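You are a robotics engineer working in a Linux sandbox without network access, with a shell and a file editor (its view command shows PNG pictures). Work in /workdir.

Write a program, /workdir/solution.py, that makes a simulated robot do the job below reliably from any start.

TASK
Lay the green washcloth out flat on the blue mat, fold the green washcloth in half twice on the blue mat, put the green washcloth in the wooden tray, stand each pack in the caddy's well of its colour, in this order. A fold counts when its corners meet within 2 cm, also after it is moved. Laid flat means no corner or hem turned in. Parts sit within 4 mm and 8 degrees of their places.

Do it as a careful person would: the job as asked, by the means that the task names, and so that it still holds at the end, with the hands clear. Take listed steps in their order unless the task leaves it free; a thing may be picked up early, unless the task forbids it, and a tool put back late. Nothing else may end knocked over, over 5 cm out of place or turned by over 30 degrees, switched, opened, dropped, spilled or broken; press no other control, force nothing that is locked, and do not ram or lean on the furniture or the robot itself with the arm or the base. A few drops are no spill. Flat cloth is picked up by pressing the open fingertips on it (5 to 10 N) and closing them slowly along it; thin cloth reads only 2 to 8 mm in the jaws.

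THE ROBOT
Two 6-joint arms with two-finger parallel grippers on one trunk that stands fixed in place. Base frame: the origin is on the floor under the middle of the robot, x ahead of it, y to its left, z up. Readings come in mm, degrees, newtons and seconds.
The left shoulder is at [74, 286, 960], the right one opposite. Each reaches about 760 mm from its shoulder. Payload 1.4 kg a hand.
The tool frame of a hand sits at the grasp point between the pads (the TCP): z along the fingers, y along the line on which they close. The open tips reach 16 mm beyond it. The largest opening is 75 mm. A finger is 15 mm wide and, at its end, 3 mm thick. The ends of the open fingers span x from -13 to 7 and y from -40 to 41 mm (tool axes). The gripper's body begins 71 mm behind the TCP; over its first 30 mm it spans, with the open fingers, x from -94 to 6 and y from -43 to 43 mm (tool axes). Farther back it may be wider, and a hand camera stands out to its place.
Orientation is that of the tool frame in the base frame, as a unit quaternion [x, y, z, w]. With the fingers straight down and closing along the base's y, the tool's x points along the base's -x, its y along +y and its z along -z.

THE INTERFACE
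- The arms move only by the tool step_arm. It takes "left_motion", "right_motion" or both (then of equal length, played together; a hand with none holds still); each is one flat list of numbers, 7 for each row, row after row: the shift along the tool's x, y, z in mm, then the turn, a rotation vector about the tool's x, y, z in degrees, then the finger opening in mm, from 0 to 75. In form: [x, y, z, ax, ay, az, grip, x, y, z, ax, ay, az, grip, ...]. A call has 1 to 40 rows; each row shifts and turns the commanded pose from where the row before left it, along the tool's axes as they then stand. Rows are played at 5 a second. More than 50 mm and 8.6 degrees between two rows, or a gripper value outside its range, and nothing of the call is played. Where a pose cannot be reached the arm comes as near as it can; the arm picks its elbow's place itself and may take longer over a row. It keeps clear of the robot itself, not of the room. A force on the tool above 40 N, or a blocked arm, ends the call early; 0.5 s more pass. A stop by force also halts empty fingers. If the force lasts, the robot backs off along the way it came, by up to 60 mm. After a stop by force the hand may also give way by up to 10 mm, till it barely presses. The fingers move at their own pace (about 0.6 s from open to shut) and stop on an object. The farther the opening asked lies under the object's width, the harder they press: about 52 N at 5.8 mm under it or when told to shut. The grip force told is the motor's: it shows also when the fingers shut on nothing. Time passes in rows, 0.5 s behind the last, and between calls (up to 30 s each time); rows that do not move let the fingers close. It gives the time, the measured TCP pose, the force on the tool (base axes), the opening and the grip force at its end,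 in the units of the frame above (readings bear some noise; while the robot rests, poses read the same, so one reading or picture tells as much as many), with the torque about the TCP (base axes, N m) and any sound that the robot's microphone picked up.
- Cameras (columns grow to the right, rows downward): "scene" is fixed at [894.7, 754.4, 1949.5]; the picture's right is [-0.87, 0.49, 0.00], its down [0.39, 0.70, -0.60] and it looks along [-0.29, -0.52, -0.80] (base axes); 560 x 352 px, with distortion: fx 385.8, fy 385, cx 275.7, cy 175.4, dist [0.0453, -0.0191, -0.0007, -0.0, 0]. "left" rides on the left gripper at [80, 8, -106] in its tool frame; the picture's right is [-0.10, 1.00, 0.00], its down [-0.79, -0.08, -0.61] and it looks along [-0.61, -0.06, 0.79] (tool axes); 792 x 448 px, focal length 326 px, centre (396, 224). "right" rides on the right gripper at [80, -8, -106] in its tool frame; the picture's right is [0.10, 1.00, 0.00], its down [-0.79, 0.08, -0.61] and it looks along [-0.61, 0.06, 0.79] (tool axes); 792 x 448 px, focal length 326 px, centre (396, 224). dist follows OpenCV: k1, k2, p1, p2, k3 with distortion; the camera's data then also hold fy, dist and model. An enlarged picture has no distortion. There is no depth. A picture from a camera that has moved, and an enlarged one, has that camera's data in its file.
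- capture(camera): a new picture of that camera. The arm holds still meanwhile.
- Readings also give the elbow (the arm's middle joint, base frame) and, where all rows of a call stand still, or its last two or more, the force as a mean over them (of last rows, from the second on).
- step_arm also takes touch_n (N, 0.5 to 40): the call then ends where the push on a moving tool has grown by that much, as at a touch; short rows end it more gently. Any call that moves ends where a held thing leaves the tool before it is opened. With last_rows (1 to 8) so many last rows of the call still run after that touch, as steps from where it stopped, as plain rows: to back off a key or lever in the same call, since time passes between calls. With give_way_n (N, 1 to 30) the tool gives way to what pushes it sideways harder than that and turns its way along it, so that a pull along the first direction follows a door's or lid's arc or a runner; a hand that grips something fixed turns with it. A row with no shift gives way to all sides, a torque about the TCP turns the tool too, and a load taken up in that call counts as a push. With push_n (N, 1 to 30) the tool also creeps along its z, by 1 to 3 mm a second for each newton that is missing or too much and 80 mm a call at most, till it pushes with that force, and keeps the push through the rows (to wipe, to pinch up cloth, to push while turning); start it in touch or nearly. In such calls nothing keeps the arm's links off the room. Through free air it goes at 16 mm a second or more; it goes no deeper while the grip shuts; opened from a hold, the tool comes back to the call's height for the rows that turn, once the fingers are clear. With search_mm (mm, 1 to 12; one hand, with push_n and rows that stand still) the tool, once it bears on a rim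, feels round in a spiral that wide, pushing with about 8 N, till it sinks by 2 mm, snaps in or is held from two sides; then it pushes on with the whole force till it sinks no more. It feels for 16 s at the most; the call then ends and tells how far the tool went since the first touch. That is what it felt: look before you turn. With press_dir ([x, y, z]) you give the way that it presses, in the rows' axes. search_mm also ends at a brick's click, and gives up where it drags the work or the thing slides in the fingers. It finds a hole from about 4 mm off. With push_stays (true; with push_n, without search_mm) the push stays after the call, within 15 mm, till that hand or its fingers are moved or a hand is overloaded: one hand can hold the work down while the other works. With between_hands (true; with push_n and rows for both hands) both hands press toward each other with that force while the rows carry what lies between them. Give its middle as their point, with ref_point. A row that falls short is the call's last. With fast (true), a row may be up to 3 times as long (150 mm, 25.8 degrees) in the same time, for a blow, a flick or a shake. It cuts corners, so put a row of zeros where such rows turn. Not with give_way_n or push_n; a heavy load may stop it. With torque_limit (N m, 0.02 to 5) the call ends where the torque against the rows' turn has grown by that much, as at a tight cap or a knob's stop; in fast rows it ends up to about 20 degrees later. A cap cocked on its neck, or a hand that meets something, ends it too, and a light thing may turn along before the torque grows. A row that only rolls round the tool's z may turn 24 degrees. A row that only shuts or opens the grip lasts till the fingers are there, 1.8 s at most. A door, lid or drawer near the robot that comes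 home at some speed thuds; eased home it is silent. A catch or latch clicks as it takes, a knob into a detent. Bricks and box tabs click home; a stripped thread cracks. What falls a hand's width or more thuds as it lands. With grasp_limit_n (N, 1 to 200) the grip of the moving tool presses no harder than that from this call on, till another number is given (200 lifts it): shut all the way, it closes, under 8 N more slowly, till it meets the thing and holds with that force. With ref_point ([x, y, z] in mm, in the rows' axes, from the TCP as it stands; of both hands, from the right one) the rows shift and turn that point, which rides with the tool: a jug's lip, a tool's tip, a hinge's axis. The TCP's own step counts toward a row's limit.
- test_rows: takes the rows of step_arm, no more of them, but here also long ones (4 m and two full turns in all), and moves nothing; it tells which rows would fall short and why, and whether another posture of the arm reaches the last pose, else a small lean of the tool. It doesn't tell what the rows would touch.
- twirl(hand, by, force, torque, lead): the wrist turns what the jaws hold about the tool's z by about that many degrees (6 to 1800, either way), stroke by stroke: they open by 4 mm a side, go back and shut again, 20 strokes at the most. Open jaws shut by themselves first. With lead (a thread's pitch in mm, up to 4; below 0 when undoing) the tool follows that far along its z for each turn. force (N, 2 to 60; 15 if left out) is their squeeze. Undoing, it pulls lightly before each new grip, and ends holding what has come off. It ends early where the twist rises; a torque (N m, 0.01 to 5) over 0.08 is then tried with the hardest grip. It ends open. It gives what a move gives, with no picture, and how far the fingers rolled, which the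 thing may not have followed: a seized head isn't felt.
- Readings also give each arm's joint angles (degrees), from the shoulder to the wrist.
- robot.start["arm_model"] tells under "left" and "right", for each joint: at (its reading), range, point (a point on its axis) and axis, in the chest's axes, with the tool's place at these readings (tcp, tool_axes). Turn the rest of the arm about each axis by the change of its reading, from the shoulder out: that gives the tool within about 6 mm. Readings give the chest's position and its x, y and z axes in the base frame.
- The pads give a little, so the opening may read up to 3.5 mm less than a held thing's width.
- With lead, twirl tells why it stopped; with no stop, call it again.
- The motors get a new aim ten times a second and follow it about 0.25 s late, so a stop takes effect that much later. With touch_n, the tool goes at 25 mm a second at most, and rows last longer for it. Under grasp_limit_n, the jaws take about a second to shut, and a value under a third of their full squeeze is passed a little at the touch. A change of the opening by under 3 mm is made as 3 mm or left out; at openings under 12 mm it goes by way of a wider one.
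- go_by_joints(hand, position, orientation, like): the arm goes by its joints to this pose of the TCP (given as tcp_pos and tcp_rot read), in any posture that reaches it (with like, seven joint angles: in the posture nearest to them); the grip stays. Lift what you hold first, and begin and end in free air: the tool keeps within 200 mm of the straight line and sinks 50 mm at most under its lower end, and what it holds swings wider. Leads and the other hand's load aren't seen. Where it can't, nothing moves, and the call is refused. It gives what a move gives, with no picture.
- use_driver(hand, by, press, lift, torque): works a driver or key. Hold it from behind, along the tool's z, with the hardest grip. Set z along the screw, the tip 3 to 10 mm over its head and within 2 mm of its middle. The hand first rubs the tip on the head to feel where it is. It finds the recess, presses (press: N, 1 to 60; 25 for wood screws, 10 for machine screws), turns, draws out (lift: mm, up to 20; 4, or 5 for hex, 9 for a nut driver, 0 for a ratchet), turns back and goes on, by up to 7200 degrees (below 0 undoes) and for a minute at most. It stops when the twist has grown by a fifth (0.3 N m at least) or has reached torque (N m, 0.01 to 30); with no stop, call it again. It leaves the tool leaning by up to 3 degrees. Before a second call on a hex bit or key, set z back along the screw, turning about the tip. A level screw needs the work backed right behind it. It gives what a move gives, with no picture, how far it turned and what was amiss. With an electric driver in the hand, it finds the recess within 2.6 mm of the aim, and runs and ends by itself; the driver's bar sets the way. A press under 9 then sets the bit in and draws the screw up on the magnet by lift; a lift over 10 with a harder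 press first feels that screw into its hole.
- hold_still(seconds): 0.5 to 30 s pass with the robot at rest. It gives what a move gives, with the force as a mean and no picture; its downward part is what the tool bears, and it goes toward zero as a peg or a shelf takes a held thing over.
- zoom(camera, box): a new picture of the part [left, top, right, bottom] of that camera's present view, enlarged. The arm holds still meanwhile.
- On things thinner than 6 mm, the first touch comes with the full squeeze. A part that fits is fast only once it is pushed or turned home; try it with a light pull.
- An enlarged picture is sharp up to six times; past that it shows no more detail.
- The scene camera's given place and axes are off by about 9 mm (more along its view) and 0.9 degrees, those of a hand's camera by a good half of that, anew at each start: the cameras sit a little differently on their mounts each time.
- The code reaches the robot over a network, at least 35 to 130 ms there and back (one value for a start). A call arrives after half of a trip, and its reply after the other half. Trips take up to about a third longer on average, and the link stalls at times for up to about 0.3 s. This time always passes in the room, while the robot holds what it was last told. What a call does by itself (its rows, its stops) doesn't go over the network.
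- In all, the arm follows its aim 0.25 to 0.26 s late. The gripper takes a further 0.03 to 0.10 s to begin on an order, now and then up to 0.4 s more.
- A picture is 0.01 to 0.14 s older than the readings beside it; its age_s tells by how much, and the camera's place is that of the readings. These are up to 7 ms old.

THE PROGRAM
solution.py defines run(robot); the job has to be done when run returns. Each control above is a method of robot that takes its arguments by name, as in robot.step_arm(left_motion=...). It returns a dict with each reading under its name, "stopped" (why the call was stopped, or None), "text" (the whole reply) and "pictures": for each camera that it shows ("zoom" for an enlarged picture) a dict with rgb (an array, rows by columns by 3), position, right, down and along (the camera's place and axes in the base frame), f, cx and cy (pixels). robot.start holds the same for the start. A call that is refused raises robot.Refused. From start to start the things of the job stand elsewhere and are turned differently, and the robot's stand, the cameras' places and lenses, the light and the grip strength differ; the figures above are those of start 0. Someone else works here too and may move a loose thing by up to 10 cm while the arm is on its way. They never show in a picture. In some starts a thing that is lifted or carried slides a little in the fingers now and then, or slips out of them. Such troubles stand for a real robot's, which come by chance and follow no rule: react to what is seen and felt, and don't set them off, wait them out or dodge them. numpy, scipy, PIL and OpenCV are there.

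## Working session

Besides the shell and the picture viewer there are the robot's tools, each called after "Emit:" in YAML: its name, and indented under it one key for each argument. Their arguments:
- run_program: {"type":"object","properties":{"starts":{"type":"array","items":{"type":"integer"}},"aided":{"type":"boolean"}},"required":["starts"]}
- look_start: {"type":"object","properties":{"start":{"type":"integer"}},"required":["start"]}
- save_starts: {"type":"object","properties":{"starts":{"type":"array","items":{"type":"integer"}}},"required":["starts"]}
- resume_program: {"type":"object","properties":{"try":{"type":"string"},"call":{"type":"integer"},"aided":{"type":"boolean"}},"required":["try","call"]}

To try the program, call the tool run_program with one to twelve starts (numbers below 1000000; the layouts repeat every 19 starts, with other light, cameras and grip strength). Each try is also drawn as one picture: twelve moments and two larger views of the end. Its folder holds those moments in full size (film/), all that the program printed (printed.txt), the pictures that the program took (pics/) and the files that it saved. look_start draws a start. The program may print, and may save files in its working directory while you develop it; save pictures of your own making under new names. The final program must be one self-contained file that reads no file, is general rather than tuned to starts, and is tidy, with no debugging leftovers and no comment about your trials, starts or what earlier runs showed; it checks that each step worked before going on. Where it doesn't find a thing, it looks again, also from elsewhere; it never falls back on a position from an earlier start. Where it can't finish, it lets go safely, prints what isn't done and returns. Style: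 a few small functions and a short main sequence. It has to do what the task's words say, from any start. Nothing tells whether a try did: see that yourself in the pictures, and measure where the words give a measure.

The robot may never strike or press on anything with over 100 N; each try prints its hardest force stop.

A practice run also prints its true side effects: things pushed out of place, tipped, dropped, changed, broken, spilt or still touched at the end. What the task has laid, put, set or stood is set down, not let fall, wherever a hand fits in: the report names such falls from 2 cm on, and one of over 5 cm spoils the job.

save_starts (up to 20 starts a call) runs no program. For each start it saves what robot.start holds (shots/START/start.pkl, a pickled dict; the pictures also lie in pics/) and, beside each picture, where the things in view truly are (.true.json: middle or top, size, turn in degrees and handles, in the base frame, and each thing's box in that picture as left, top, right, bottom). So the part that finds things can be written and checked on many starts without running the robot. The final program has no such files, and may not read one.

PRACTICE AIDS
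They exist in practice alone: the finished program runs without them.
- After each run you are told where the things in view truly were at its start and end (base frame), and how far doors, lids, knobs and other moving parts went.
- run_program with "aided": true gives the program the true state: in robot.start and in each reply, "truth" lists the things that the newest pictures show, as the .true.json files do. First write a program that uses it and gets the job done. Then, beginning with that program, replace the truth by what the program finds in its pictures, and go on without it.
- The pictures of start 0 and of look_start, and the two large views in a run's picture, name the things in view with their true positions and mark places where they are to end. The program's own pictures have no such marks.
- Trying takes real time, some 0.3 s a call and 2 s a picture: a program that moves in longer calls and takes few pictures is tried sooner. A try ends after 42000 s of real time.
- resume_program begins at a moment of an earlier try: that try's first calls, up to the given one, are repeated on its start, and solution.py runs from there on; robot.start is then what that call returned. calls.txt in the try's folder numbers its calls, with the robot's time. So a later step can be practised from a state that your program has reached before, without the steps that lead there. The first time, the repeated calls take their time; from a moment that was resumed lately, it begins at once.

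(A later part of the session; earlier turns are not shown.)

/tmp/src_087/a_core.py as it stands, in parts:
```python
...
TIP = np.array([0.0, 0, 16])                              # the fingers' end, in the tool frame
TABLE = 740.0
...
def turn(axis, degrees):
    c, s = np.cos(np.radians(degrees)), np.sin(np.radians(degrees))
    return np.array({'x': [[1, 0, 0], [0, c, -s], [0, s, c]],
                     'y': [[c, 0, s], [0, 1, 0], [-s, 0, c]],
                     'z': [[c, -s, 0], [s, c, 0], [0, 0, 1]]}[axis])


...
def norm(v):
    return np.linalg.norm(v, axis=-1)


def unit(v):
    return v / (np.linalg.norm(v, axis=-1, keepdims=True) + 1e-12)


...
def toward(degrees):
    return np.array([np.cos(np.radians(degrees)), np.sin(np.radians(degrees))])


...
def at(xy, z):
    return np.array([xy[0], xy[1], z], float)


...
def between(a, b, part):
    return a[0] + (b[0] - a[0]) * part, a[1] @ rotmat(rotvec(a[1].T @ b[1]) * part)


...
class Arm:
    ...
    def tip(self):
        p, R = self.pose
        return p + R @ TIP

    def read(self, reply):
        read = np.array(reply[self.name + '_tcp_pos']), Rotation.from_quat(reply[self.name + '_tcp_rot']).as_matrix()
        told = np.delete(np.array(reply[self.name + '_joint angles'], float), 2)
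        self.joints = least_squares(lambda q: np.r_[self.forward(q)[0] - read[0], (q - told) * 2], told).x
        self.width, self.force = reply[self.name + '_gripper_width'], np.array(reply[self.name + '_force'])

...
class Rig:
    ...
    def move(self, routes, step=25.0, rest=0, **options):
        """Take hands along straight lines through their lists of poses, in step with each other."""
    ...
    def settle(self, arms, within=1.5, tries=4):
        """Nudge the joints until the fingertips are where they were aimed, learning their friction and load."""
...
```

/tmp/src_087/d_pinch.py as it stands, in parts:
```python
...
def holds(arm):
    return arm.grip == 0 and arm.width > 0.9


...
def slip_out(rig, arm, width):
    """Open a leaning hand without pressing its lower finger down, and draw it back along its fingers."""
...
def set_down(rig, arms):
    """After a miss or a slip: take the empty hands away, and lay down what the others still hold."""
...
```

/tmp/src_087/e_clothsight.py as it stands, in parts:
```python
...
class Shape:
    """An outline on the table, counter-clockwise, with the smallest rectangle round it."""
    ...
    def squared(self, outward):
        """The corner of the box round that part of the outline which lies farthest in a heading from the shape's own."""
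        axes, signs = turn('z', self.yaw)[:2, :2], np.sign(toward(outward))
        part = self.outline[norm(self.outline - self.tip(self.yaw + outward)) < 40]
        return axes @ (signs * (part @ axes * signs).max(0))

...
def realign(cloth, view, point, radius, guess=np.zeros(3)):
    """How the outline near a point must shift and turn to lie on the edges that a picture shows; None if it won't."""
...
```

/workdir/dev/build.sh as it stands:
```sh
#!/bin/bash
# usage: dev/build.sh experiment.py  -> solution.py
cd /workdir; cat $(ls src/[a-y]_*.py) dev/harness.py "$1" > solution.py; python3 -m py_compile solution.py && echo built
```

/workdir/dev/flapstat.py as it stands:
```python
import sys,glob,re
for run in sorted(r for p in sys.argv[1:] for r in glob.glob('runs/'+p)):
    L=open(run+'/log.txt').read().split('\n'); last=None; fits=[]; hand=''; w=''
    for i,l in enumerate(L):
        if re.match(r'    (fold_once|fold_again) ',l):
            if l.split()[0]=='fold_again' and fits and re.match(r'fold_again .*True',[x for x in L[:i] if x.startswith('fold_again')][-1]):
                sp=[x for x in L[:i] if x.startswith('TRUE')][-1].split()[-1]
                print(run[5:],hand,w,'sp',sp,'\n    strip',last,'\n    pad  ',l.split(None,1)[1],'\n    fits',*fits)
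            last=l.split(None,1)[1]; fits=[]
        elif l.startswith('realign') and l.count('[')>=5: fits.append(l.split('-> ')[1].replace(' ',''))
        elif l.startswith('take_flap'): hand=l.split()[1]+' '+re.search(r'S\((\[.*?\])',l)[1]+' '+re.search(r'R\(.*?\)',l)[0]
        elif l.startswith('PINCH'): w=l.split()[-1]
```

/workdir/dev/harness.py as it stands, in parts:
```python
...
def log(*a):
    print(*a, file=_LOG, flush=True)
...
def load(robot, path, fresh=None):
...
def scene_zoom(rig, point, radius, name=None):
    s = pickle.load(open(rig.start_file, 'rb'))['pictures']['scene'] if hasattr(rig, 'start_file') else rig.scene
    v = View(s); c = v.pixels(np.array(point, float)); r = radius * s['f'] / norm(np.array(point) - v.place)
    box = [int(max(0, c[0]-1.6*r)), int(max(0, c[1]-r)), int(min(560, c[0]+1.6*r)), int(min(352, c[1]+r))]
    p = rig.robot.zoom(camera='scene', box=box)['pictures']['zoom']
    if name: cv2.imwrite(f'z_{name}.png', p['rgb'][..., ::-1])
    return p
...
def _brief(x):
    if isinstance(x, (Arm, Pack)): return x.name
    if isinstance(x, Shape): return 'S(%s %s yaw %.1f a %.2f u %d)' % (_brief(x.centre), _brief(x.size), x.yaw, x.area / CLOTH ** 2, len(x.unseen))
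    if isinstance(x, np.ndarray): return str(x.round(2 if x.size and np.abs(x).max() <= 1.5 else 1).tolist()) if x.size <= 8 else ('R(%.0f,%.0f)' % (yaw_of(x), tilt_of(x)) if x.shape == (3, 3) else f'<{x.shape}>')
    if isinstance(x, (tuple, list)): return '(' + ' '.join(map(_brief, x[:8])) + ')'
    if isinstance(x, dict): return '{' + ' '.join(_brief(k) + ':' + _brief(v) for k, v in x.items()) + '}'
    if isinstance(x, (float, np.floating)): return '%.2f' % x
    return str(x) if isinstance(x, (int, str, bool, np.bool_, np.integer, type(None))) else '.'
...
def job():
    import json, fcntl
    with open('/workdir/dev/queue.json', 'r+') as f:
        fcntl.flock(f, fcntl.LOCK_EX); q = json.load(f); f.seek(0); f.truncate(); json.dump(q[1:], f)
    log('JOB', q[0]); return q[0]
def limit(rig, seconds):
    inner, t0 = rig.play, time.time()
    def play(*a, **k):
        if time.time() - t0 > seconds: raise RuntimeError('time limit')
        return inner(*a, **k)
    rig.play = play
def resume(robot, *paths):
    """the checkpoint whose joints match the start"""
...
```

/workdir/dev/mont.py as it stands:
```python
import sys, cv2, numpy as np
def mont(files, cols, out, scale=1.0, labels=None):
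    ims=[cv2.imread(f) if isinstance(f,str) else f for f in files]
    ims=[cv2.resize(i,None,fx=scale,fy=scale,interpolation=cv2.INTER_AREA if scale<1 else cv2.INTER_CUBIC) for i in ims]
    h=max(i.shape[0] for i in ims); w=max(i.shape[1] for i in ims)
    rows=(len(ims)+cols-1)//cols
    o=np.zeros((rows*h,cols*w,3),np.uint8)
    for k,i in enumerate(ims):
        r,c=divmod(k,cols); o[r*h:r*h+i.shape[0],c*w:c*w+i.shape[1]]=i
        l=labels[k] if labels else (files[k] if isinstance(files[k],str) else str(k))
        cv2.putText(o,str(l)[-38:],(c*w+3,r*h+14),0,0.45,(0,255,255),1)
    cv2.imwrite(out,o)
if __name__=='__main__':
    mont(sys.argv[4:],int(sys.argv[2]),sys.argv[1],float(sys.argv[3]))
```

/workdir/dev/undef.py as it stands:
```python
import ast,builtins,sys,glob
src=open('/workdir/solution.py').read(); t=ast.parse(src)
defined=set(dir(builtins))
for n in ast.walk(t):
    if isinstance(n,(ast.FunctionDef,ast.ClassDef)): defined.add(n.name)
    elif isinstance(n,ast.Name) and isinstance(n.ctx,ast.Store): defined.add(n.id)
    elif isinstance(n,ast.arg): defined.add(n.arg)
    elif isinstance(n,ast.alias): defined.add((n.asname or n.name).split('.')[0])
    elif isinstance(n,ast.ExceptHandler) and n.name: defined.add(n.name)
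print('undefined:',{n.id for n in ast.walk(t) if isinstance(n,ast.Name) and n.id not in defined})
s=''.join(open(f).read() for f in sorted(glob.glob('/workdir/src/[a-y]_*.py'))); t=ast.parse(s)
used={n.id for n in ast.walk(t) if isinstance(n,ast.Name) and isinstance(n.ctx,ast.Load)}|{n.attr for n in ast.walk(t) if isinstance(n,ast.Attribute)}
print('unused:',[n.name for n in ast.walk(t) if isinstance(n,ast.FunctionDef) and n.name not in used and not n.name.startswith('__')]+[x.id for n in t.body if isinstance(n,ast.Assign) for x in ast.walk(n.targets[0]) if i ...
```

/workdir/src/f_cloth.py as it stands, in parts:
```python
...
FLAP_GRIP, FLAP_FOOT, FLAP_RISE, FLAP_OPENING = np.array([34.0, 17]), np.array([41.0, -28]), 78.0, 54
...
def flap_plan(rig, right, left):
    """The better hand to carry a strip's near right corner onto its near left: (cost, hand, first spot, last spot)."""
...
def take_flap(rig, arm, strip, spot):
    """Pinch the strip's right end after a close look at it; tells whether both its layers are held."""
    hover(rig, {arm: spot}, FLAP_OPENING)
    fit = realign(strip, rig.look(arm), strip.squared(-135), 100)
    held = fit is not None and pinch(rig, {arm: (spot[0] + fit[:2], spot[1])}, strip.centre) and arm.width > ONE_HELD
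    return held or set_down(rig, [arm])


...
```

```bash
cd /workdir && grep -H 'CHECKPOINT fold_again' runs/092_start{27,30,39,44}/log.txt runs/088_start{21,24}/log.txt; cat dev/e49.py; sed -n 1,425p src/a_core.py
```

```text
runs/092_start27/log.txt:CHECKPOINT fold_again1 110
runs/092_start27/log.txt:CHECKPOINT fold_again2 124
runs/092_start30/log.txt:CHECKPOINT fold_again1 268
runs/092_start30/log.txt:CHECKPOINT fold_again2 283
runs/092_start39/log.txt:CHECKPOINT fold_again1 111
runs/092_start44/log.txt:CHECKPOINT fold_again1 187
runs/088_start21/log.txt:CHECKPOINT fold_again1 107
runs/088_start24/log.txt:CHECKPOINT fold_again1 110
# tray step from a checkpoint, corners in the hand's frame after each call. JOB {set:{...}}
def inhand(rig,tag):
    rig.robot.capture(camera='scene'); t=rig.robot.truth['green washcloth']; C=np.array(t['own_corners'],float); C[:,:2]+=rig.off
    a=rig.left; p,R=a.pose; H=(C-p)@R
    log('HAND %-8s w%.1f z%.0f'%(tag,a.width,a.tip[2]-TABLE),' '.join('%s(%.0f,%.0f,%.0f)'%(n,*h) for n,h in zip('DCBA',H)),'sp %.0f'%max(norm(x[:2]-y[:2]) for x in C for y in C))
def run(robot):
    J=job(); rig,more=resume(robot,'088*/ck_into_tray1.pkl'); limit(rig,400); globals().update(J.get('set',{}))
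    exec(J.get('code',''),globals())
    pad=Shape.__new__(Shape); pad.__dict__.update(more['args'][0])
    inner=rig.play; on=[False]
    def play(rows,**k):
        r=inner(rows,**k)
        if rig.left.tip[2]<TABLE+35: on[0]=True
        if on[0]: inhand(rig,'%d rows'%len(next(iter(rows.values()))))
        return r
    rig.play=play
    try:
        into_tray(rig,pad); layers(rig,'END',pad.yaw)
    except Exception: log(traceback.format_exc())
"""Flatten, fold and put away a washcloth, then stand six packs in the wells of their colour.

Lengths are in mm and angles in degrees. A pose is a pair (position, rotation matrix) in the base frame.
"""
import itertools

import cv2
import numpy as np
from scipy.ndimage import map_coordinates, minimum_filter1d
from scipy.optimize import least_squares
from scipy.spatial import cKDTree
from scipy.spatial.transform import Rotation

# ---------------------------------------------------------------- the robot and the things

JOINT_RANGE = np.array([[-148, 173], [-88, 118], [28, 175], [-88, 88], [2, 178], [-118, 118]], float)
UPPER_ARM, FOREARM, WRIST, HAND = 264.0, np.array([-60.0, 0, 245]), 74.0, np.array([44.0, 0, 166.3])
JOINT_LAG = np.array([0.26, 0.8, 0.7, 0.5, 0.4, 0.43])    # how far friction keeps a joint behind its aim
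JOINT_PLAY = np.array([0.07, 0.0, 0.04, 0.0, 0.05, 0.0])
# An arm's errors: joint zeros (6), base shift (3), camera shift (3), camera turn (3), base lean (2).
USUAL_ERRORS = np.array([0, 0.9, -0.3] + [0] * 13 + [-0.8])
ERROR_SPREAD = np.array([0.4, 0.6, 0.6, 3, 3, 3, 10, 7, 8, 4, 4, 5, 0.5, 0.5, 0.5, 0.3, 0.3])
TIP = np.array([0.0, 0, 16])                              # the fingers' end, in the tool frame
TABLE = 740.0
MAT_TOP, MAT_SIZE = TABLE + 1, np.array([416.0, 376.0])
UP = np.array([0, 0, 1.0])
PICTURE = np.array([792, 448])


class GiveUp(Exception):
    """A step could not be done."""


# ---------------------------------------------------------------- geometry

def turn(axis, degrees):
    c, s = np.cos(np.radians(degrees)), np.sin(np.radians(degrees))
    return np.array({'x': [[1, 0, 0], [0, c, -s], [0, s, c]],
                     'y': [[c, 0, s], [0, 1, 0], [-s, 0, c]],
                     'z': [[c, -s, 0], [s, c, 0], [0, 0, 1]]}[axis])


def facing(yaw, tilt=0.0):
    """The hand with level jaws, its fingers leaning by tilt from straight down toward the heading yaw."""
    return turn('z', yaw) @ turn('y', 180 - tilt)


def rotvec(matrix):
    return Rotation.from_matrix(matrix).as_rotvec(degrees=True)


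def rotmat(vector):
    return Rotation.from_rotvec(vector, degrees=True).as_matrix()


def norm(v):
    return np.linalg.norm(v, axis=-1)


def unit(v):
    return v / (np.linalg.norm(v, axis=-1, keepdims=True) + 1e-12)


def heading(v):
    return np.degrees(np.arctan2(v[1], v[0]))


def toward(degrees):
    return np.array([np.cos(np.radians(degrees)), np.sin(np.radians(degrees))])


def wrap(degrees, period=360):
    return (degrees + period / 2) % period - period / 2


def at(xy, z):
    return np.array([xy[0], xy[1], z], float)


def shifted(pose, shift):
    return pose[0] + shift, pose[1]


def between(a, b, part):
    return a[0] + (b[0] - a[0]) * part, a[1] @ rotmat(rotvec(a[1].T @ b[1]) * part)


def rows_between(a, b, shift, angle):
    return int(np.ceil(max(norm(b[0] - a[0]) / shift, norm(rotvec(a[1].T @ b[1])) / angle, 1) - 1e-6))


def within_range(q):
    return np.clip(q, JOINT_RANGE[:, 0] + 0.5, JOINT_RANGE[:, 1] - 0.5)


def rectangle(centre, size, yaw):
    corners = np.array([[-1, -1], [1, -1], [1, 1], [-1, 1]]) * np.asarray(size) / 2
    return np.asarray(centre)[:2] + corners @ turn('z', yaw)[:2, :2].T


# ---------------------------------------------------------------- one arm

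class Arm:
    """An arm's kinematics, with the errors that lie between its readings and where it truly is."""

    def __init__(self, name):
        self.name, self.side = name, 1 if name == 'left' else -1
        self.base = np.array([60.0, 300.0 * self.side, 960.0])
        self.errors = USUAL_ERRORS
        self.way = np.zeros(6)          # the way that each joint last turned
        self.lag, self.droop = JOINT_LAG, np.zeros(6)
        along, right = unit(np.array([-0.6095, -0.0605 * self.side, 0.7905])), [-0.0975 * self.side, 0.9952, 0]
        down = unit(np.cross(along, right))
        self.mount = np.array([80.0, 8 * self.side, -106]), np.array([np.cross(down, along), down, along]).T
        self.sightings, self.fingers, self.misses = [], [], []
        self.stopped = False
        self.joints = self.sent = self.aim = self.grip = self.width = self.force = self.lens = None

    def links(self, q):
        """Shoulder, elbow and the two wrist points, then the tool's pose."""
        R = turn('z', -self.side * q[0])
        points = [self.base + R[:, 0] * 20]
        for angle, link in zip(q[1:4], (UP * UPPER_ARM, FOREARM, UP * WRIST)):
            R = R @ turn('y', angle)
            points.append(points[-1] + R @ link)
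        R = R @ turn('x', -self.side * (q[4] - 90)) @ turn('z', -self.side * q[5])
        return points, (points[-1] + R @ HAND, R)

    def forward(self, q):
        return self.links(q)[1]

    def inverse(self, pose):
        wrist = pose[0] - pose[1] @ HAND - self.base
        azimuth = heading(wrist)
        R = turn('z', -azimuth) @ pose[1]
        pitch = heading([R[2, 2], R[0, 2]]) % 360
        R = turn('y', -pitch) @ R
        swing = heading([R[2, 2], -R[1, 2]])
        roll = heading((turn('x', -swing) @ R)[:, 0])
        span = np.array([wrist[2], norm(wrist[:2]) - 20]) - WRIST * toward(pitch)
        fore = norm(FOREARM)
        cosine = (span @ span - UPPER_ARM ** 2 - fore ** 2) / (2 * UPPER_ARM * fore)
        bend = np.degrees(np.arccos(np.clip(cosine, -1, 1)))
        shoulder = heading(span) - heading([UPPER_ARM, 0] + fore * toward(bend))
        elbow = bend + heading([FOREARM[2], -FOREARM[0]])
        return np.array([-self.side * azimuth, shoulder, elbow, pitch - shoulder - elbow,
                         90 - self.side * swing, -self.side * roll])

    def wrist_motor(self, pose):
        """Points round the end of the motor that stands out of the wrist."""
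        (_, _, upper, wrist), _ = self.links(self.inverse(pose))
        along, side = unit(wrist - upper), at(toward(self.bearing(wrist) + 90), 0)
        return wrist + 90 * np.cross(along, side) + 31 * toward(np.arange(0, 360, 45)).T @ [along, side]

    def sag(self, q):
        """How far the weight of the hand bends the elbow and the wrist."""
        points, (p, R) = self.links(q)
        out = toward(-self.side * q[0])
        hand = (p + R @ [-35, 0, -90])[:2] @ out
        elbow, wrist = points[1][:2] @ out, points[2][:2] @ out
        return np.array([0, 0, 0.002 * (hand - elbow) + 0.0025 * (wrist - elbow), 0.003 * (hand - wrist), 0, 0])

    def true_pose(self, q, way, errors):
        p, R = self.forward(q + errors[:6] + self.sag(q) - JOINT_PLAY * way)
        lean = turn('x', errors[15]) @ turn('y', errors[16])
        return self.base + errors[6:9] + lean @ (p - self.base), lean @ R

    def camera_mount(self, errors):
        return self.mount[0] + errors[9:12], rotmat(errors[12:15]) @ self.mount[1]

    def camera_pose(self, pose, errors=None):
        place, axes = self.camera_mount(self.errors if errors is None else errors)
        return pose[0] + pose[1] @ place, pose[1] @ axes

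    def readings_for(self, pose):
        lean = turn('x', self.errors[15]) @ turn('y', self.errors[16])
        q = self.inverse((self.base + (pose[0] - self.base - self.errors[6:9]) @ lean, lean.T @ pose[1]))
        return q - self.errors[:6] - self.sag(q)

    def reaches(self, pose, margin=3.0):
        q = self.readings_for(pose)
        return bool(np.all((q > JOINT_RANGE[:, 0] + margin) & (q < JOINT_RANGE[:, 1] - margin)))

    def leaned(self, pose):
        """The pose, leaned outward about the fingertips by as little as brings it within reach."""
        tip = pose[0] + pose[1] @ TIP
        axis = at(toward(self.bearing(tip) - 90), 0)
        for angle in np.arange(0, 70, 0.5):
            R = rotmat(axis * angle) @ pose[1]
            if self.reaches((tip - R @ TIP, R), 2):
                return tip - R @ TIP, R
        raise GiveUp(f'a place is out of the {self.name} hand\'s reach')

    def bearing(self, point):
        return heading(np.asarray(point)[:2] - self.base[:2])

    @property
    def pose(self):
        return self.true_pose(self.joints, self.way, self.errors)

    @property
    def tip(self):
        p, R = self.pose
        return p + R @ TIP

    def read(self, reply):
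        read = np.array(reply[self.name + '_tcp_pos']), Rotation.from_quat(reply[self.name + '_tcp_rot']).as_matrix()
        told = np.delete(np.array(reply[self.name + '_joint angles'], float), 2)
        self.joints = least_squares(lambda q: np.r_[self.forward(q)[0] - read[0], (q - told) * 2], told).x
        self.width, self.force = reply[self.name + '_gripper_width'], np.array(reply[self.name + '_force'])

    def forget_command(self):
        self.sent, self.aim = self.joints.copy(), self.pose

    def row_to(self, q):
        (p0, R0), (p1, R1) = self.forward(self.sent), self.forward(q)
        self.sent = q
        return [*(R0.T @ (p1 - p0)), *rotvec(R0.T @ R1), self.grip]


# ---------------------------------------------------------------- pictures

class View:
    """A picture together with the pose of its camera."""

    def __init__(self, picture, pose=None):
        self.rgb = np.ascontiguousarray(picture['rgb'])
        self.hsv = cv2.cvtColor(cv2.GaussianBlur(self.rgb, (0, 0), 0.8), cv2.COLOR_RGB2HSV)
        self.focal = np.array([picture['f'], picture.get('fy', picture['f'])])
        self.centre = np.array([picture['cx'], picture['cy']]) - 0.5
        self.place, self.axes = pose or (np.array(picture['position']),
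                                         np.array([picture['right'], picture['down'], picture['along']]).T)

    def rays(self, pixels):
        """Directions in the camera's own axes."""
        flat = (np.asarray(pixels, float) - self.centre) / self.focal
        return np.concatenate([flat, np.ones(flat.shape[:-1] + (1,))], -1)

    def on_level(self, pixels, z):
        rays = self.rays(pixels) @ self.axes.T
        return self.place + rays * ((z - self.place[2]) / np.minimum(rays[..., 2:], -1e-3))

    def pixels(self, points):
        local = (np.asarray(points, float) - self.place) @ self.axes
        return local[..., :2] / np.maximum(local[..., 2:], 1e-3) * self.focal + self.centre

    def inside(self, pixels, margin=0):
        return np.all((pixels >= margin) & (pixels <= np.array(self.rgb.shape[1::-1]) - 1 - margin), -1)

    def coloured(self, hue, spread, saturation, value=35):
        off = np.abs(wrap(self.hsv[..., 0].astype(float) - hue, 180))
        return (off <= spread) & (self.hsv[..., 1] >= saturation) & (self.hsv[..., 2] >= value)


def sample(image, pixels):
    return map_coordinates(image.astype(np.float32), [pixels[..., 1], pixels[..., 0]], order=1, mode='nearest')


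def morph(mask, operation, size):
    disc = cv2.getStructuringElement(cv2.MORPH_ELLIPSE, (size, size))
    return cv2.morphologyEx(mask.astype(np.uint8), operation, disc) > 0


def outlines(mask, least_area):
    """The outer contours of a mask's blobs, the largest first."""
    found, _ = cv2.findContours(mask.astype(np.uint8), cv2.RETR_EXTERNAL, cv2.CHAIN_APPROX_NONE)
    return [c[:, 0].astype(float) for c in sorted(found, key=cv2.contourArea, reverse=True)
            if cv2.contourArea(c) >= least_area]


def sharpen_outline(outline, image, reach=4.0):
    """Move each point of an outline to where the image falls most steeply outward; also gives the normals."""
    along = unit(np.roll(outline, -4, 0) - np.roll(outline, 4, 0))
    normals = np.c_[-along[:, 1], along[:, 0]]
    steps = np.arange(-reach, reach + 0.1, 0.25)
    fall = -np.gradient(sample(image, outline[:, None] + normals[:, None] * steps[:, None]), axis=1)
    weight = np.clip(fall - 0.5 * fall.max(1, keepdims=True), 0, None) + 1e-9
    return outline + normals * ((weight @ steps) / weight.sum(1))[:, None], normals


# ---------------------------------------------------------------- moving

class Rig:
    """Both arms, moved in true poses."""

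    def __init__(self, robot):
        self.robot = robot
        self.left, self.right = self.arms = Arm('left'), Arm('right')
        for arm in self.arms:
            arm.read(robot.start)
            arm.forget_command()
            arm.grip = min(75.0, arm.width)
            arm.lens = {key: robot.start['pictures'][arm.name][key] for key in ('f', 'cx', 'cy')}
        self.mat = None     # x, y and yaw
        self.wall = self.tray = None

    def other(self, arm):
        return self.right if arm is self.left else self.left

    def wall_room(self, arm, pose, width):
        points = np.concatenate([*hand_points(pose, width), arm.wrist_motor(pose)])
        return np.inf if self.wall is None else self.wall.distance(points).min()

    def play(self, rows, **options):
        """Play rows; tells whether all of them ran as given."""
        for first in range(0, len(next(iter(rows.values()))), 40):
            motions = {arm.name + '_motion': [float(x) for row in part[first:first + 40] for x in row]
                       for arm, part in rows.items()}
            self.reply = self.robot.step_arm(**motions, **options)
            for arm in self.arms:
                arm.read(self.reply)
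            astray = [arm for arm in rows if first + 40 >= len(rows[arm]) and not options
                      and rows_between(arm.forward(arm.sent), arm.forward(arm.joints), 35, 8) > 1]
            if self.reply['stopped'] or 'short' in self.reply['text'] or astray:
                for arm in rows:
                    arm.forget_command()
                    arm.stopped = True
                return False
        return True

    def follow(self, paths, rest=0, grip=None, **options):
        """Play one row for each set of joint readings, aiming ahead of each joint by its friction.

        Given a grip, the jaws go evenly to that opening on the way.
        """
        goals = {}
        for arm, path in paths.items():
            goals[arm], last = [], arm.readings_for(arm.aim)
            for q in map(within_range, path):
                arm.way = np.clip(arm.way + (q - last) / 0.1, -1, 1)
                goals[arm].append(within_range(q + arm.droop + (arm.lag + JOINT_PLAY) * arm.way))
                last = q
            goals[arm] += ([goals[arm][-1]] + [within_range(last + arm.droop + JOINT_PLAY * arm.way)] * rest)[:rest]
            arm.aim = arm.true_pose(last, 0, arm.errors)
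        rows = {arm: [] for arm in paths}
        for done, step in enumerate(zip(*goals.values())):
            parts = max(rows_between(arm.forward(arm.sent), arm.forward(q), 46, 8) for arm, q in zip(goals, step))
            for arm, q in zip(goals, step):
                if grip is not None:
                    arm.grip = grip + (arm.grip - grip) * (1 - 1 / max(1, len(paths[arm]) - done))
                rows[arm] += [arm.row_to(q) for q in np.linspace(arm.sent, q, parts + (parts > 1) + 1)[1:]]
        return self.play(rows, **options)

    def move(self, routes, step=25.0, rest=0, **options):
        """Take hands along straight lines through their lists of poses, in step with each other."""
        paths = {arm: [] for arm in routes}
        last = {arm: arm.aim for arm in routes}
        for poses in zip(*routes.values()):
            goal = dict(zip(routes, poses))
            count = max(rows_between(last[arm], goal[arm], step, 5.5) for arm in routes)
            for arm in routes:
                paths[arm] += [arm.readings_for(arm.leaned(between(last[arm], goal[arm], (k + 1) / count)))
                               for k in range(count)]
            last = goal
        return self.follow(paths, rest, **options)

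    def swing(self, goals, step=36.0, rest=2):
        """Take hands to poses by turning their joints evenly, without dipping or nearing the wall on the way."""
        for arm in goals:
            self.renew_command(arm)
            arm.lag, arm.droop = JOINT_LAG, np.zeros(6)
        ends = {arm: (arm.readings_for(arm.aim), arm.readings_for(arm.leaned(pose))) for arm, pose in goals.items()}
        count = 1
        for arm, (a, b) in ends.items():
            poses = [arm.forward(q) for q in np.linspace(a, b, 11)]
            for (p0, R0), (p1, R1) in zip(poses, poses[1:]):
                count = max(count, 10 * norm(p1 - p0) / step, 10 * norm(rotvec(R0.T @ R1)) / 5.5)
        paths = {}
        for arm, (a, b) in ends.items():
            path = np.linspace(a, b, int(np.ceil(count)) + 1)
            poses = [arm.true_pose(q, 0, arm.errors) for q in path]
            room = np.array([[0, min(25, self.wall_room(arm, pose, arm.grip)), pose[0][2]] for pose in poses])
            lacks = np.maximum(0, np.linspace(room[0], room[-1], len(room)) - room)
            paths[arm] = [q if norm(lack) < 1 else arm.readings_for(arm.leaned(shifted(pose, lack)))
                          for q, pose, lack in zip(path, poses, lacks)][1:]
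        return self.follow(paths, rest)

    def renew_command(self, arm):
        """After a stop the robot's own commanded pose is unknown: set it anew."""
        if arm.stopped:
            p, R = arm.forward(arm.sent)
            try:
                arm.read(self.robot.go_by_joints(hand=arm.name, position=p.tolist(),
                                                 orientation=Rotation.from_matrix(R).as_quat().tolist()))
                arm.stopped = False
            except self.robot.Refused:
                pass

    def settle(self, arms, within=1.5, tries=4):
        """Nudge the joints until the fingertips are where they were aimed, learning their friction and load."""
        for _ in range(tries):
            off = [arm for arm in arms if norm(arm.tip - arm.aim[0] - arm.aim[1] @ TIP) > within]
            if not off:
                return True
            rows = {}
            for arm in off:
                miss = np.clip(arm.readings_for(arm.aim) + JOINT_PLAY * arm.way - arm.joints, -0.8, 0.8)
                arm.droop = np.clip(arm.droop + 0.45 * miss * arm.way ** 2, -1, 1)
                arm.lag = np.clip(arm.lag + 0.45 * miss * arm.way, 0.3 * JOINT_LAG, 1.8 * JOINT_LAG)
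                push = np.clip(miss / 0.12, -1, 1) ** 3
                arm.way = np.where(np.abs(push) > 0.5, np.sign(miss), arm.way)
                goal = arm.readings_for(arm.aim) + arm.droop + JOINT_PLAY * arm.way
                rows[arm] = [arm.row_to(within_range(q)) for q in [goal + arm.lag * push] * 3 + [goal]]
            self.play(rows)
        return False

    def set_grip(self, arms, width, rows=1, **options):
        """Bring the jaws to an opening, evenly over so many rows."""
        steps = {arm: np.linspace(arm.grip, width, rows + 1)[1:] for arm in arms}
        for arm in arms:
            arm.grip = width
        sway = 0.6 * (-1) ** np.arange(rows + rows % 2)     # rows that do not move would each wait for the fingers
        return self.play({arm: [[x, 0, 0, 0, 0, 0, w] for x, w in zip([*sway, 0], [*steps[arm], width, width])]
                          for arm in arms}, **options)

    def look(self, arm, box=None):
        if box is None:
            picture = self.robot.capture(camera=arm.name)['pictures'][arm.name]
        else:
            picture = self.robot.zoom(camera=arm.name, box=[int(x) for x in box])['pictures']['zoom']
        view = View(picture, arm.camera_pose(arm.pose))
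        view.arm, view.joints, view.way, view.width = arm, arm.joints.copy(), arm.way.copy(), arm.width
        return view
```

```bash
cd /workdir
cat > dev/e52.py <<'E'
# fold 2 from a checkpoint. JOB {set:{...}, code:''}
TURN_GOAL,TURN_HAND,NEAR,LOOKS,PICS=1,0,0.91,4,0
def stage(rig,arm,tag,yaw):
    rig.robot.capture(camera='scene'); t=rig.robot.truth['green washcloth']; C=np.array(t['own_corners'],float); C[:,:2]+=rig.off
    C=C[rig.order]; P=(C[:,:2]-C[0,:2])@turn('z',yaw)[:2,:2]
    log('STAGE %-7s yaw %.0f L1 at (%.0f,%.0f) tip (%.0f,%.0f|%.0f) '%(tag,yaw,*C[0,:2],*((arm.tip[:2]-C[0,:2])@turn('z',yaw)[:2,:2]),arm.tip[2]-TABLE),' '.join('L%d(%.0f,%.0f|%d)'%(k+1,*p,z-TABLE) for k,(p,z) in enumerate(zip(P,C[:,2])) if k),'sp %.0f'%max(norm(a-b) for a in P for b in P))
    if PICS: rig.npic=getattr(rig,'npic',0)+1; scene_zoom(rig,at(rig.mid,770),130,'%d_%s'%(rig.npic,tag))
def fold_again(rig, strip):
    right, left = strip.squared(-135), strip.squared(135)
    across = unit(left - right)
    cost, arm, spot, end = flap_plan(rig, right, left)
    log('PLAN',cost,_brief([arm,spot,end]))
    if arm is None or not take_flap(rig, arm, strip, spot):
        return False
    log('WIDTH',arm.width)
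    first, (goal, last) = spot[1], end
    goal = goal + 20 * toward(strip.yaw) * (toward(strip.yaw) @ (last - first)[:2, 2])
    start = arm.tip[:2]
    def arc(parts, moved, short=0):
        poses, end = [], left + moved[:2] + turn('z', TURN_GOAL * moved[2])[:2, :2] @ (goal - left) - short * across
        for part in parts:
            R = turn('z', TURN_HAND * moved[2]) @ between((start, first), (start, last), part)[1]
            point = start + (end - start) * (1 - np.cos(np.pi * part)) / 2
            poses.append((at(point, TABLE + 18 + FLAP_RISE * np.sin(np.pi * part)) - R @ TIP, R))
        return rig.move({arm: poses}, 15, rest=1) and holds(arm)
    moved = np.zeros(3)
    if PICS:
        for a in ((0.1,0.2,0.3,0.4),(0.5,0.6),(0.7,)): arc(a,moved,15); stage(rig,arm,'p%.1f'%a[-1],strip.yaw)
    if not arc(np.linspace(0.1, 0.8, 8)[7*PICS:], moved, 15):
        return set_down(rig, [arm])
    for look in range(LOOKS):
        fit = realign(strip, rig.look(arm), left, 100, moved)
        change, moved = (0, moved) if fit is None else (norm((fit - moved)[:2]), fit)
        stage(rig,arm,'look%d'%look,strip.yaw+moved[2])
        if look and change < 3:
            break
        arc([NEAR], moved)
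    arc([1], moved)
    rig.settle([arm], 1.5, 1); stage(rig,arm,'down',strip.yaw+moved[2])
    slip_out(rig, arm, 36); stage(rig,arm,'END',strip.yaw+moved[2])
    return True
def prepare(robot):
    J=job(); rig,more=resume(robot,'088*/ck_fold_again*.pkl','092*/ck_fold_again*.pkl'); limit(rig,500); globals().update({k:np.array(v,float) if isinstance(v,list) else v for k,v in J.get('set',{}).items()})
    exec(J.get('code',''),globals())
    strip=Shape.__new__(Shape); strip.__dict__.update(more['args'][0]); rig.mid=strip.centre
    rig.robot.capture(camera='scene'); C=np.array(rig.robot.truth['green washcloth']['own_corners'],float)
    y=np.argsort(-C[:,:2]@toward(strip.yaw+90)); l,r=sorted(y[:2],key=lambda k:C[k,2]),sorted(y[2:],key=lambda k:-C[k,2]); rig.order=l+r
    return rig,strip
def run(robot):
    rig,strip=prepare(robot)
    try: log('WENT',fold_again(rig,strip))
    except Exception: log(traceback.format_exc())
E
dev/build.sh dev/e52.py; python3 dev/undef.py
cat > dev/queue.json <<'E'
[{"set":{"PICS":1}},{"set":{"TURN_HAND":1}},{"set":{"PICS":1}},{"set":{"TURN_HAND":1}}]
E
```

```text
built
undefined: set()
unused: []
```

Emit:
resume_program:
  try: "runs/092_start27"
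  call: 124
  aided: true

```text
start 27: the program ran to its end; ended at 257 s after 41 calls; force stops 0; side effects: none; picture: runs/093_start27/film.png
truly, at the start (base frame, mm): green washcloth middle [438.0, 342.0, 754.0], its own corners [[512.0, 321.0, 749.0], [491.0, 260.0, 745.0], [349.0, 223.0, 743.0], [360.0, 471.0, 744.0]], 52% lying open; blue mat top [528.0, 0.0, 741.0], turned -90.0 degrees; towel basket top [759.0, 311.0, 745.0], turned -116.0 degrees; baby shampoo bottle middle [339.0, -211.0, 795.0], turned -20.0 degrees; hair rinse bottle middle [446.0, -381.0, 790.0], turned -113.0 degrees; curl spray can middle [464.0, -273.0, 792.0], turned -147.0 degrees; hair butter jar middle [383.0, -380.0, 767.0], turned -8.0 degrees; scalp oil bottle middle [356.0, -489.0, 775.0], turned 51.0 degrees; hair foam bottle middle [363.0, -299.0, 782.0], turned 100.0 degrees; white hair wash caddy middle [588.0, -310.0, 755.0], turned -90.0 degrees
truly, at the end (base frame, mm): green washcloth middle [422.0, 83.0, 753.0], its own corners [[363.0, 142.0, 750.0], [366.0, 142.0, 744.0], [366.0, 142.0, 763.0], [371.0, 165.0, 759.0]], 28% lying open; blue mat top [528.0, 0.0, 741.0], turned -90.0 degrees; towel basket top [759.0, 311.0, 745.0], turned -116.0 degrees; baby shampoo bottle middle [339.0, -211.0, 795.0], turned -20.0 degrees; hair rinse bottle middle [446.0, -381.0, 790.0], turned -113.0 degrees; curl spray can middle [464.0, -273.0, 792.0], turned -147.0 degrees; hair butter jar middle [383.0, -380.0, 767.0], turned -8.0 degrees; scalp oil bottle middle [356.0, -489.0, 775.0], turned 51.0 degrees; hair foam bottle middle [363.0, -299.0, 782.0], turned 100.0 degrees; white hair wash caddy middle [588.0, -310.0, 755.0], turned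 -90.0 degrees; wooden tray middle [759.0, 311.0, 760.0], turned -116.0 degrees
```

Emit:
resume_program:
  try: "runs/092_start27"
  call: 124
  aided: true

```text
start 27: the program ran to its end; ended at 255 s after 27 calls; force stops 0; side effects: none; picture: runs/094_start27/film.png
truly, at the start (base frame, mm): green washcloth middle [438.0, 342.0, 754.0], its own corners [[512.0, 321.0, 749.0], [491.0, 260.0, 745.0], [349.0, 223.0, 743.0], [360.0, 471.0, 744.0]], 52% lying open; blue mat top [528.0, 0.0, 741.0], turned -90.0 degrees; towel basket top [759.0, 311.0, 745.0], turned -116.0 degrees; baby shampoo bottle middle [339.0, -211.0, 795.0], turned -20.0 degrees; hair rinse bottle middle [446.0, -381.0, 790.0], turned -113.0 degrees; curl spray can middle [464.0, -273.0, 792.0], turned -147.0 degrees; hair butter jar middle [383.0, -380.0, 767.0], turned -8.0 degrees; scalp oil bottle middle [356.0, -489.0, 775.0], turned 51.0 degrees; hair foam bottle middle [363.0, -299.0, 782.0], turned 100.0 degrees; white hair wash caddy middle [588.0, -310.0, 755.0], turned -90.0 degrees
truly, at the end (base frame, mm): green washcloth middle [416.0, 87.0, 753.0], its own corners [[365.0, 156.0, 750.0], [366.0, 154.0, 744.0], [364.0, 147.0, 762.0], [373.0, 170.0, 762.0]], 27% lying open; blue mat top [528.0, 0.0, 741.0], turned -90.0 degrees; towel basket top [759.0, 311.0, 745.0], turned -116.0 degrees; baby shampoo bottle middle [339.0, -211.0, 795.0], turned -20.0 degrees; hair rinse bottle middle [446.0, -381.0, 790.0], turned -113.0 degrees; curl spray can middle [464.0, -273.0, 792.0], turned -147.0 degrees; hair butter jar middle [383.0, -380.0, 767.0], turned -8.0 degrees; scalp oil bottle middle [356.0, -489.0, 775.0], turned 51.0 degrees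; hair foam bottle middle [363.0, -299.0, 782.0], turned 100.0 degrees; white hair wash caddy middle [588.0, -310.0, 755.0], turned -90.0 degrees; wooden tray middle [759.0, 311.0, 760.0], turned -116.0 degrees
```

Emit:
resume_program:
  try: "runs/092_start39"
  call: 111
  aided: true

```text
start 39: the program crashed; ended at 198 s after 0 calls; force stops 0; side effects: none; picture: runs/095_start39/film.png
truly, at the start (base frame, mm): green washcloth middle [315.0, 285.0, 755.0], its own corners [[396.0, 279.0, 746.0], [376.0, 213.0, 746.0], [237.0, 152.0, 743.0], [226.0, 402.0, 743.0]], 51% lying open; blue mat top [428.0, -50.0, 741.0], turned -90.0 degrees; towel basket top [619.0, 265.0, 745.0], turned -101.0 degrees; baby shampoo bottle middle [342.0, -408.0, 795.0], turned 54.0 degrees; hair rinse bottle middle [486.0, -530.0, 790.0], turned -167.0 degrees; curl spray can middle [360.0, -256.0, 792.0], turned 46.0 degrees; hair butter jar middle [401.0, -521.0, 767.0], turned -141.0 degrees; scalp oil bottle middle [380.0, -339.0, 775.0], turned 165.0 degrees; hair foam bottle middle [241.0, -537.0, 782.0], turned -132.0 degrees; white hair wash caddy middle [488.0, -360.0, 755.0], turned -90.0 degrees
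truly, at the end (base frame, mm): green washcloth middle [380.0, -9.0, 748.0], its own corners [[325.0, 121.0, 749.0], [322.0, 118.0, 744.0], [313.0, -140.0, 744.0], [309.0, -124.0, 748.0]], 52% lying open; blue mat top [428.0, -50.0, 741.0], turned -90.0 degrees; towel basket top [619.0, 265.0, 745.0], turned -101.0 degrees; baby shampoo bottle middle [342.0, -408.0, 795.0], turned 54.0 degrees; hair rinse bottle middle [486.0, -530.0, 790.0], turned -167.0 degrees; curl spray can middle [360.0, -256.0, 792.0], turned 46.0 degrees; hair butter jar middle [401.0, -521.0, 767.0], turned -141.0 degrees; scalp oil bottle middle [380.0, -339.0, 775.0], turned 165.0 degrees; hair foam bottle middle [241.0, -537.0, 782.0], turned -132.0 degrees; white hair wash caddy middle [488.0, -360.0, 755.0], turned -90.0 degrees; wooden tray middle [619.0, 265.0, 760.0], turned -101.0 degrees
Traceback (most recent call last):
  File "solution.py", line 2340, in run
    rig,strip=prepare(robot)
              ~~~~~~~^^^^^^^
  File "solution.py", line 2333, in prepare
    J=job(); rig,more=resume(robot,'088*/ck_fold_again*.pkl','092*/ck_fold_again*.pkl'); limit(rig,500); globals().update({k:np.array(v,float) if isinstance(v,list) else v for k,v in J.get('set',{}).items()})
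                      ~~~~~~^^^^^^^^^^^^^^^^^^^^^^^^^^^^^^^^^^^^^^^^^^^^^^^^^^^^^^^^^^^
  File "solution.py", line 2289, in resume
    rig.scene = pickle.load(open('/workdir/shots/%s/start.pkl' % re.search(r'start(\d+)', path)[1], 'rb'))['pictures']['scene']
                            ~~~~^^^^^^^^^^^^^^^^^^^^^^^^^^^^^^^^^^^^^^^^^^^^^^^^^^^^^^^^^^^^^^^^^^^^^^^^^
FileNotFoundError: [Errno 2] No such file or directory: '/workdir/shots/39/start.pkl'
```

Emit:
resume_program:
  try: "runs/092_start39"
  call: 111
  aided: true

```text
start 39: the program crashed; ended at 198 s after 0 calls; force stops 0; side effects: none; picture: runs/096_start39/film.png
truly, at the start (base frame, mm): green washcloth middle [315.0, 285.0, 755.0], its own corners [[396.0, 279.0, 746.0], [376.0, 213.0, 746.0], [237.0, 152.0, 743.0], [226.0, 402.0, 743.0]], 51% lying open; blue mat top [428.0, -50.0, 741.0], turned -90.0 degrees; towel basket top [619.0, 265.0, 745.0], turned -101.0 degrees; baby shampoo bottle middle [342.0, -408.0, 795.0], turned 54.0 degrees; hair rinse bottle middle [486.0, -530.0, 790.0], turned -167.0 degrees; curl spray can middle [360.0, -256.0, 792.0], turned 46.0 degrees; hair butter jar middle [401.0, -521.0, 767.0], turned -141.0 degrees; scalp oil bottle middle [380.0, -339.0, 775.0], turned 165.0 degrees; hair foam bottle middle [241.0, -537.0, 782.0], turned -132.0 degrees; white hair wash caddy middle [488.0, -360.0, 755.0], turned -90.0 degrees
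truly, at the end (base frame, mm): green washcloth middle [380.0, -9.0, 748.0], its own corners [[325.0, 121.0, 749.0], [322.0, 118.0, 744.0], [313.0, -140.0, 744.0], [309.0, -124.0, 748.0]], 52% lying open; blue mat top [428.0, -50.0, 741.0], turned -90.0 degrees; towel basket top [619.0, 265.0, 745.0], turned -101.0 degrees; baby shampoo bottle middle [342.0, -408.0, 795.0], turned 54.0 degrees; hair rinse bottle middle [486.0, -530.0, 790.0], turned -167.0 degrees; curl spray can middle [360.0, -256.0, 792.0], turned 46.0 degrees; hair butter jar middle [401.0, -521.0, 767.0], turned -141.0 degrees; scalp oil bottle middle [380.0, -339.0, 775.0], turned 165.0 degrees; hair foam bottle middle [241.0, -537.0, 782.0], turned -132.0 degrees; white hair wash caddy middle [488.0, -360.0, 755.0], turned -90.0 degrees; wooden tray middle [619.0, 265.0, 760.0], turned -101.0 degrees
Traceback (most recent call last):
  File "solution.py", line 2340, in run
    rig,strip=prepare(robot)
              ~~~~~~~^^^^^^^
  File "solution.py", line 2333, in prepare
    J=job(); rig,more=resume(robot,'088*/ck_fold_again*.pkl','092*/ck_fold_again*.pkl'); limit(rig,500); globals().update({k:np.array(v,float) if isinstance(v,list) else v for k,v in J.get('set',{}).items()})
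                      ~~~~~~^^^^^^^^^^^^^^^^^^^^^^^^^^^^^^^^^^^^^^^^^^^^^^^^^^^^^^^^^^^
  File "solution.py", line 2289, in resume
    rig.scene = pickle.load(open('/workdir/shots/%s/start.pkl' % re.search(r'start(\d+)', path)[1], 'rb'))['pictures']['scene']
                            ~~~~^^^^^^^^^^^^^^^^^^^^^^^^^^^^^^^^^^^^^^^^^^^^^^^^^^^^^^^^^^^^^^^^^^^^^^^^^
FileNotFoundError: [Errno 2] No such file or directory: '/workdir/shots/39/start.pkl'
```

```bash
cd /workdir; ls -d runs/09[3-9]*; for r in runs/09[3-9]*; do echo == $r; grep -E '^(JOB|PLAN|WIDTH|STAGE|WENT|Trace|.*Error)' $r/log.txt | cut -c1-200; done
```

```text
runs/093_start27
runs/094_start27
runs/095_start39
runs/096_start39
== runs/093_start27
JOB {'set': {'PICS': 1}}
PLAN 25.6101645018801 (left ([400.7, -99.5] R(1,22)) ([404.4, 110.4] R(1,50)))
WIDTH 6.4
STAGE p0.4    yaw 1 L1 at (360,128) tip (36,-143|92)  L2(-2,0|11) L3(11,-139|116) L4(10,-138|104) sp 140
STAGE p0.6    yaw 1 L1 at (360,128) tip (36,-90|93)  L2(-2,1|11) L3(11,-81|117) L4(9,-83|105) sp 85
STAGE p0.7    yaw 1 L1 at (360,129) tip (36,-65|77)  L2(-2,0|11) L3(12,-53|101) L4(9,-57|89) sp 58
STAGE look0   yaw -0 L1 at (360,129) tip (36,-46|59)  L2(-2,-0|11) L3(11,-33|83) L4(7,-39|71) sp 40
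STAGE look1   yaw -3 L1 at (360,135) tip (34,-29|34)  L2(-3,-0|11) L3(9,-16|57) L4(4,-23|45) sp 24
STAGE look2   yaw -5 L1 at (360,140) tip (35,-27|36)  L2(-2,1|11) L3(9,-14|58) L4(5,-22|46) sp 24
STAGE look3   yaw -6 L1 at (360,141) tip (35,-25|37)  L2(-2,-0|11) L3(9,-12|59) L4(5,-20|47) sp 21
STAGE down    yaw -6 L1 at (359,134) tip (36,-16|17)  L2(-2,1|11) L3(11,-1|39) L4(7,-9|28) sp 14
STAGE END     yaw -6 L1 at (360,138) tip (35,-4|113)  L2(-3,-0|10) L3(3,23|19) L4(0,0|23) sp 24
WENT True
== runs/094_start27
JOB {'set': {'TURN_HAND': 1}}
PLAN 25.6101645018801 (left ([400.7, -99.5] R(1,22)) ([404.4, 110.4] R(1,50)))
WIDTH 6.4
STAGE look0   yaw 0 L1 at (360,129) tip (37,-46|59)  L2(-2,1|11) L3(13,-33|82) L4(9,-38|70) sp 41
STAGE look1   yaw -3 L1 at (360,135) tip (34,-30|33)  L2(-2,1|11) L3(9,-16|56) L4(4,-24|45) sp 25
STAGE look2   yaw -5 L1 at (360,140) tip (35,-27|33)  L2(-1,1|11) L3(10,-13|56) L4(6,-22|45) sp 24
STAGE look3   yaw -8 L1 at (360,145) tip (34,-28|34)  L2(-1,2|11) L3(10,-14|57) L4(5,-22|46) sp 24
STAGE down    yaw -8 L1 at (359,147) tip (34,-24|19)  L2(-2,1|13) L3(12,-6|41) L4(6,-15|31) sp 18
STAGE END     yaw -8 L1 at (360,150) tip (35,-12|114)  L2(-1,2|10) L3(5,17|22) L4(-1,-7|22) sp 25
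WENT True
== runs/095_start39
JOB {'set': {'PICS': 1}}
== runs/096_start39
JOB {'set': {'TURN_HAND': 1}}
```

```bash
cd /workdir && python3 - <<'E'
import re
s=open('dev/harness.py').read()
s=s.replace("""    rig.scene = pickle.load(open('/workdir/shots/%s/start.pkl' % re.search(r'start(\\d+)', path)[1], 'rb'))['pictures']['scene']
""","""    rig.scene = robot.capture(camera='scene')['pictures']['scene']
""")
open('dev/harness.py','w').write(s)
E
tail -4 dev/harness.py; awk '/CHECKPOINT fold_again1/,/CHECKPOINT fold_again2/' runs/092_start27/log.txt | cut -c1-220; ls runs/093_start27; python3 dev/mont.py /tmp/m.png 3 0.9 runs/093_start27/z_*.png
```

```text
    path = min((f for p in paths for f in glob.glob('/workdir/runs/' + p)), key=miss); log('RESUME', path, miss(path))
    rig, more = load(robot, path)
    rig.scene = robot.capture(camera='scene')['pictures']['scene']
    return rig, more
CHECKPOINT fold_again1 110
  #111 t=201.1 rt=3.7 step_arm 26  l:[396.5, -103.0, 843.2] F[-0.8, 0.9, 0.3] w54.1
  #112 t=201.1 rt=0.9 capture  {'camera': 'left'}
realign (S([431.3, 14.2] [132.5, 265.5] yaw 0.3 a 0.50 u 0) [365.8, -111.4] 100) -> [-1.3, -2.6, 0.9]
  #113 t=202.8 rt=1.1 step_arm 5  l:[394.9, -104.3, 794.3] F[-1.5, 3.3, -0.1] w54.1
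  #114 t=204.1 rt=0.9 step_arm 4  l:[396.3, -106.7, 794.3] F[1.6, -0.3, -0.2] w54.1
  #115 t=205.7 rt=3.1 step_arm 5  l:[394.8, -107.9, 769.2] F[-0.6, 0.0, 6.9] w53.8
  #116 t=208.8 rt=14.8 step_arm 13  l:[400.8, -87.5, 773.7] F[1.6, -2.1, 2.7] w4.2
  #117 t=210.0 rt=8.0 step_arm 3  l:[399.2, -86.3, 777.8] F[-1.9, 2.4, -0.5] w4.2
pinch ({left:([398.4, -96.9] R(0,22))} [431.3, 14.2]) -> True
PINCH [('l', 54, 4.2)]
  #118 t=211.7 rt=8.2 step_arm 5  l:[400.0, -86.4, 778.6] F[-0.3, 1.3, 1.0] w30.1
  #119 t=213.7 rt=6.2 step_arm 7  l:[401.3, -85.0, 874.9] F[-2.2, 1.8, 0.0] w30.1
  #120 t=218.5 rt=2.6 step_arm 21  l:[299.2, 388.4, 1000.4] F[-0.2, -0.4, -0.4] w30.1
set_down ((left)) -> False
take_flap (left S([431.3, 14.2] [132.5, 265.5] yaw 0.3 a 0.50 u 0) ([399.7, -94.2] R(0,22))) -> False
fold_again (S([431.3, 14.2] [132.5, 265.5] yaw 0.3 a 0.50 u 0)) -> False
  #121 t=218.5 rt=0.5 capture  {'camera': 'scene'}
TRUE fold_again [[363, 135, 751], [364, 133, 745], [370, -114, 744], [367, -112, 753]] mid [428.  12. 748.] open 0.5 top 763.0 spread 249
    fold_again D(-2,125|751) C(-1,123|745) B(3,-125|744) A(0,-123|753)
  #122 t=218.5 rt=0.4 capture  {'camera': 'scene'}
  #123 t=224.7 rt=3.6 step_arm 27  l:[352.7, 127.6, 979.3] F[0.0, -0.4, -0.7] w0.0 r:[304.1, -376.6, 999.3] F[-1.1, 0.8, -0.1] w40.3
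  #124 t=224.7 rt=0.4 capture  {'camera': 'left'}
SEE 5 S([430.1, 6.6] [130.1, 265.1] yaw 0.9 a 0.50 u 0) views 1 lack 11.7 fill 0.936 [[363, 135], [364, 133], [370, -114], [367, -112]] [751.0, 745.0, 744.0, 753.0] 0.5 spread 249
CHECKPOINT fold_again2 124
calls.txt
film
film.png
log.txt
pics
printed.txt
solution.py
z_1_p0.4.png
z_2_p0.6.png
z_3_p0.7.png
z_4_look0.png
z_5_look1.png
z_6_look2.png
z_7_look3.png
z_8_down.png
z_9_END.png
```

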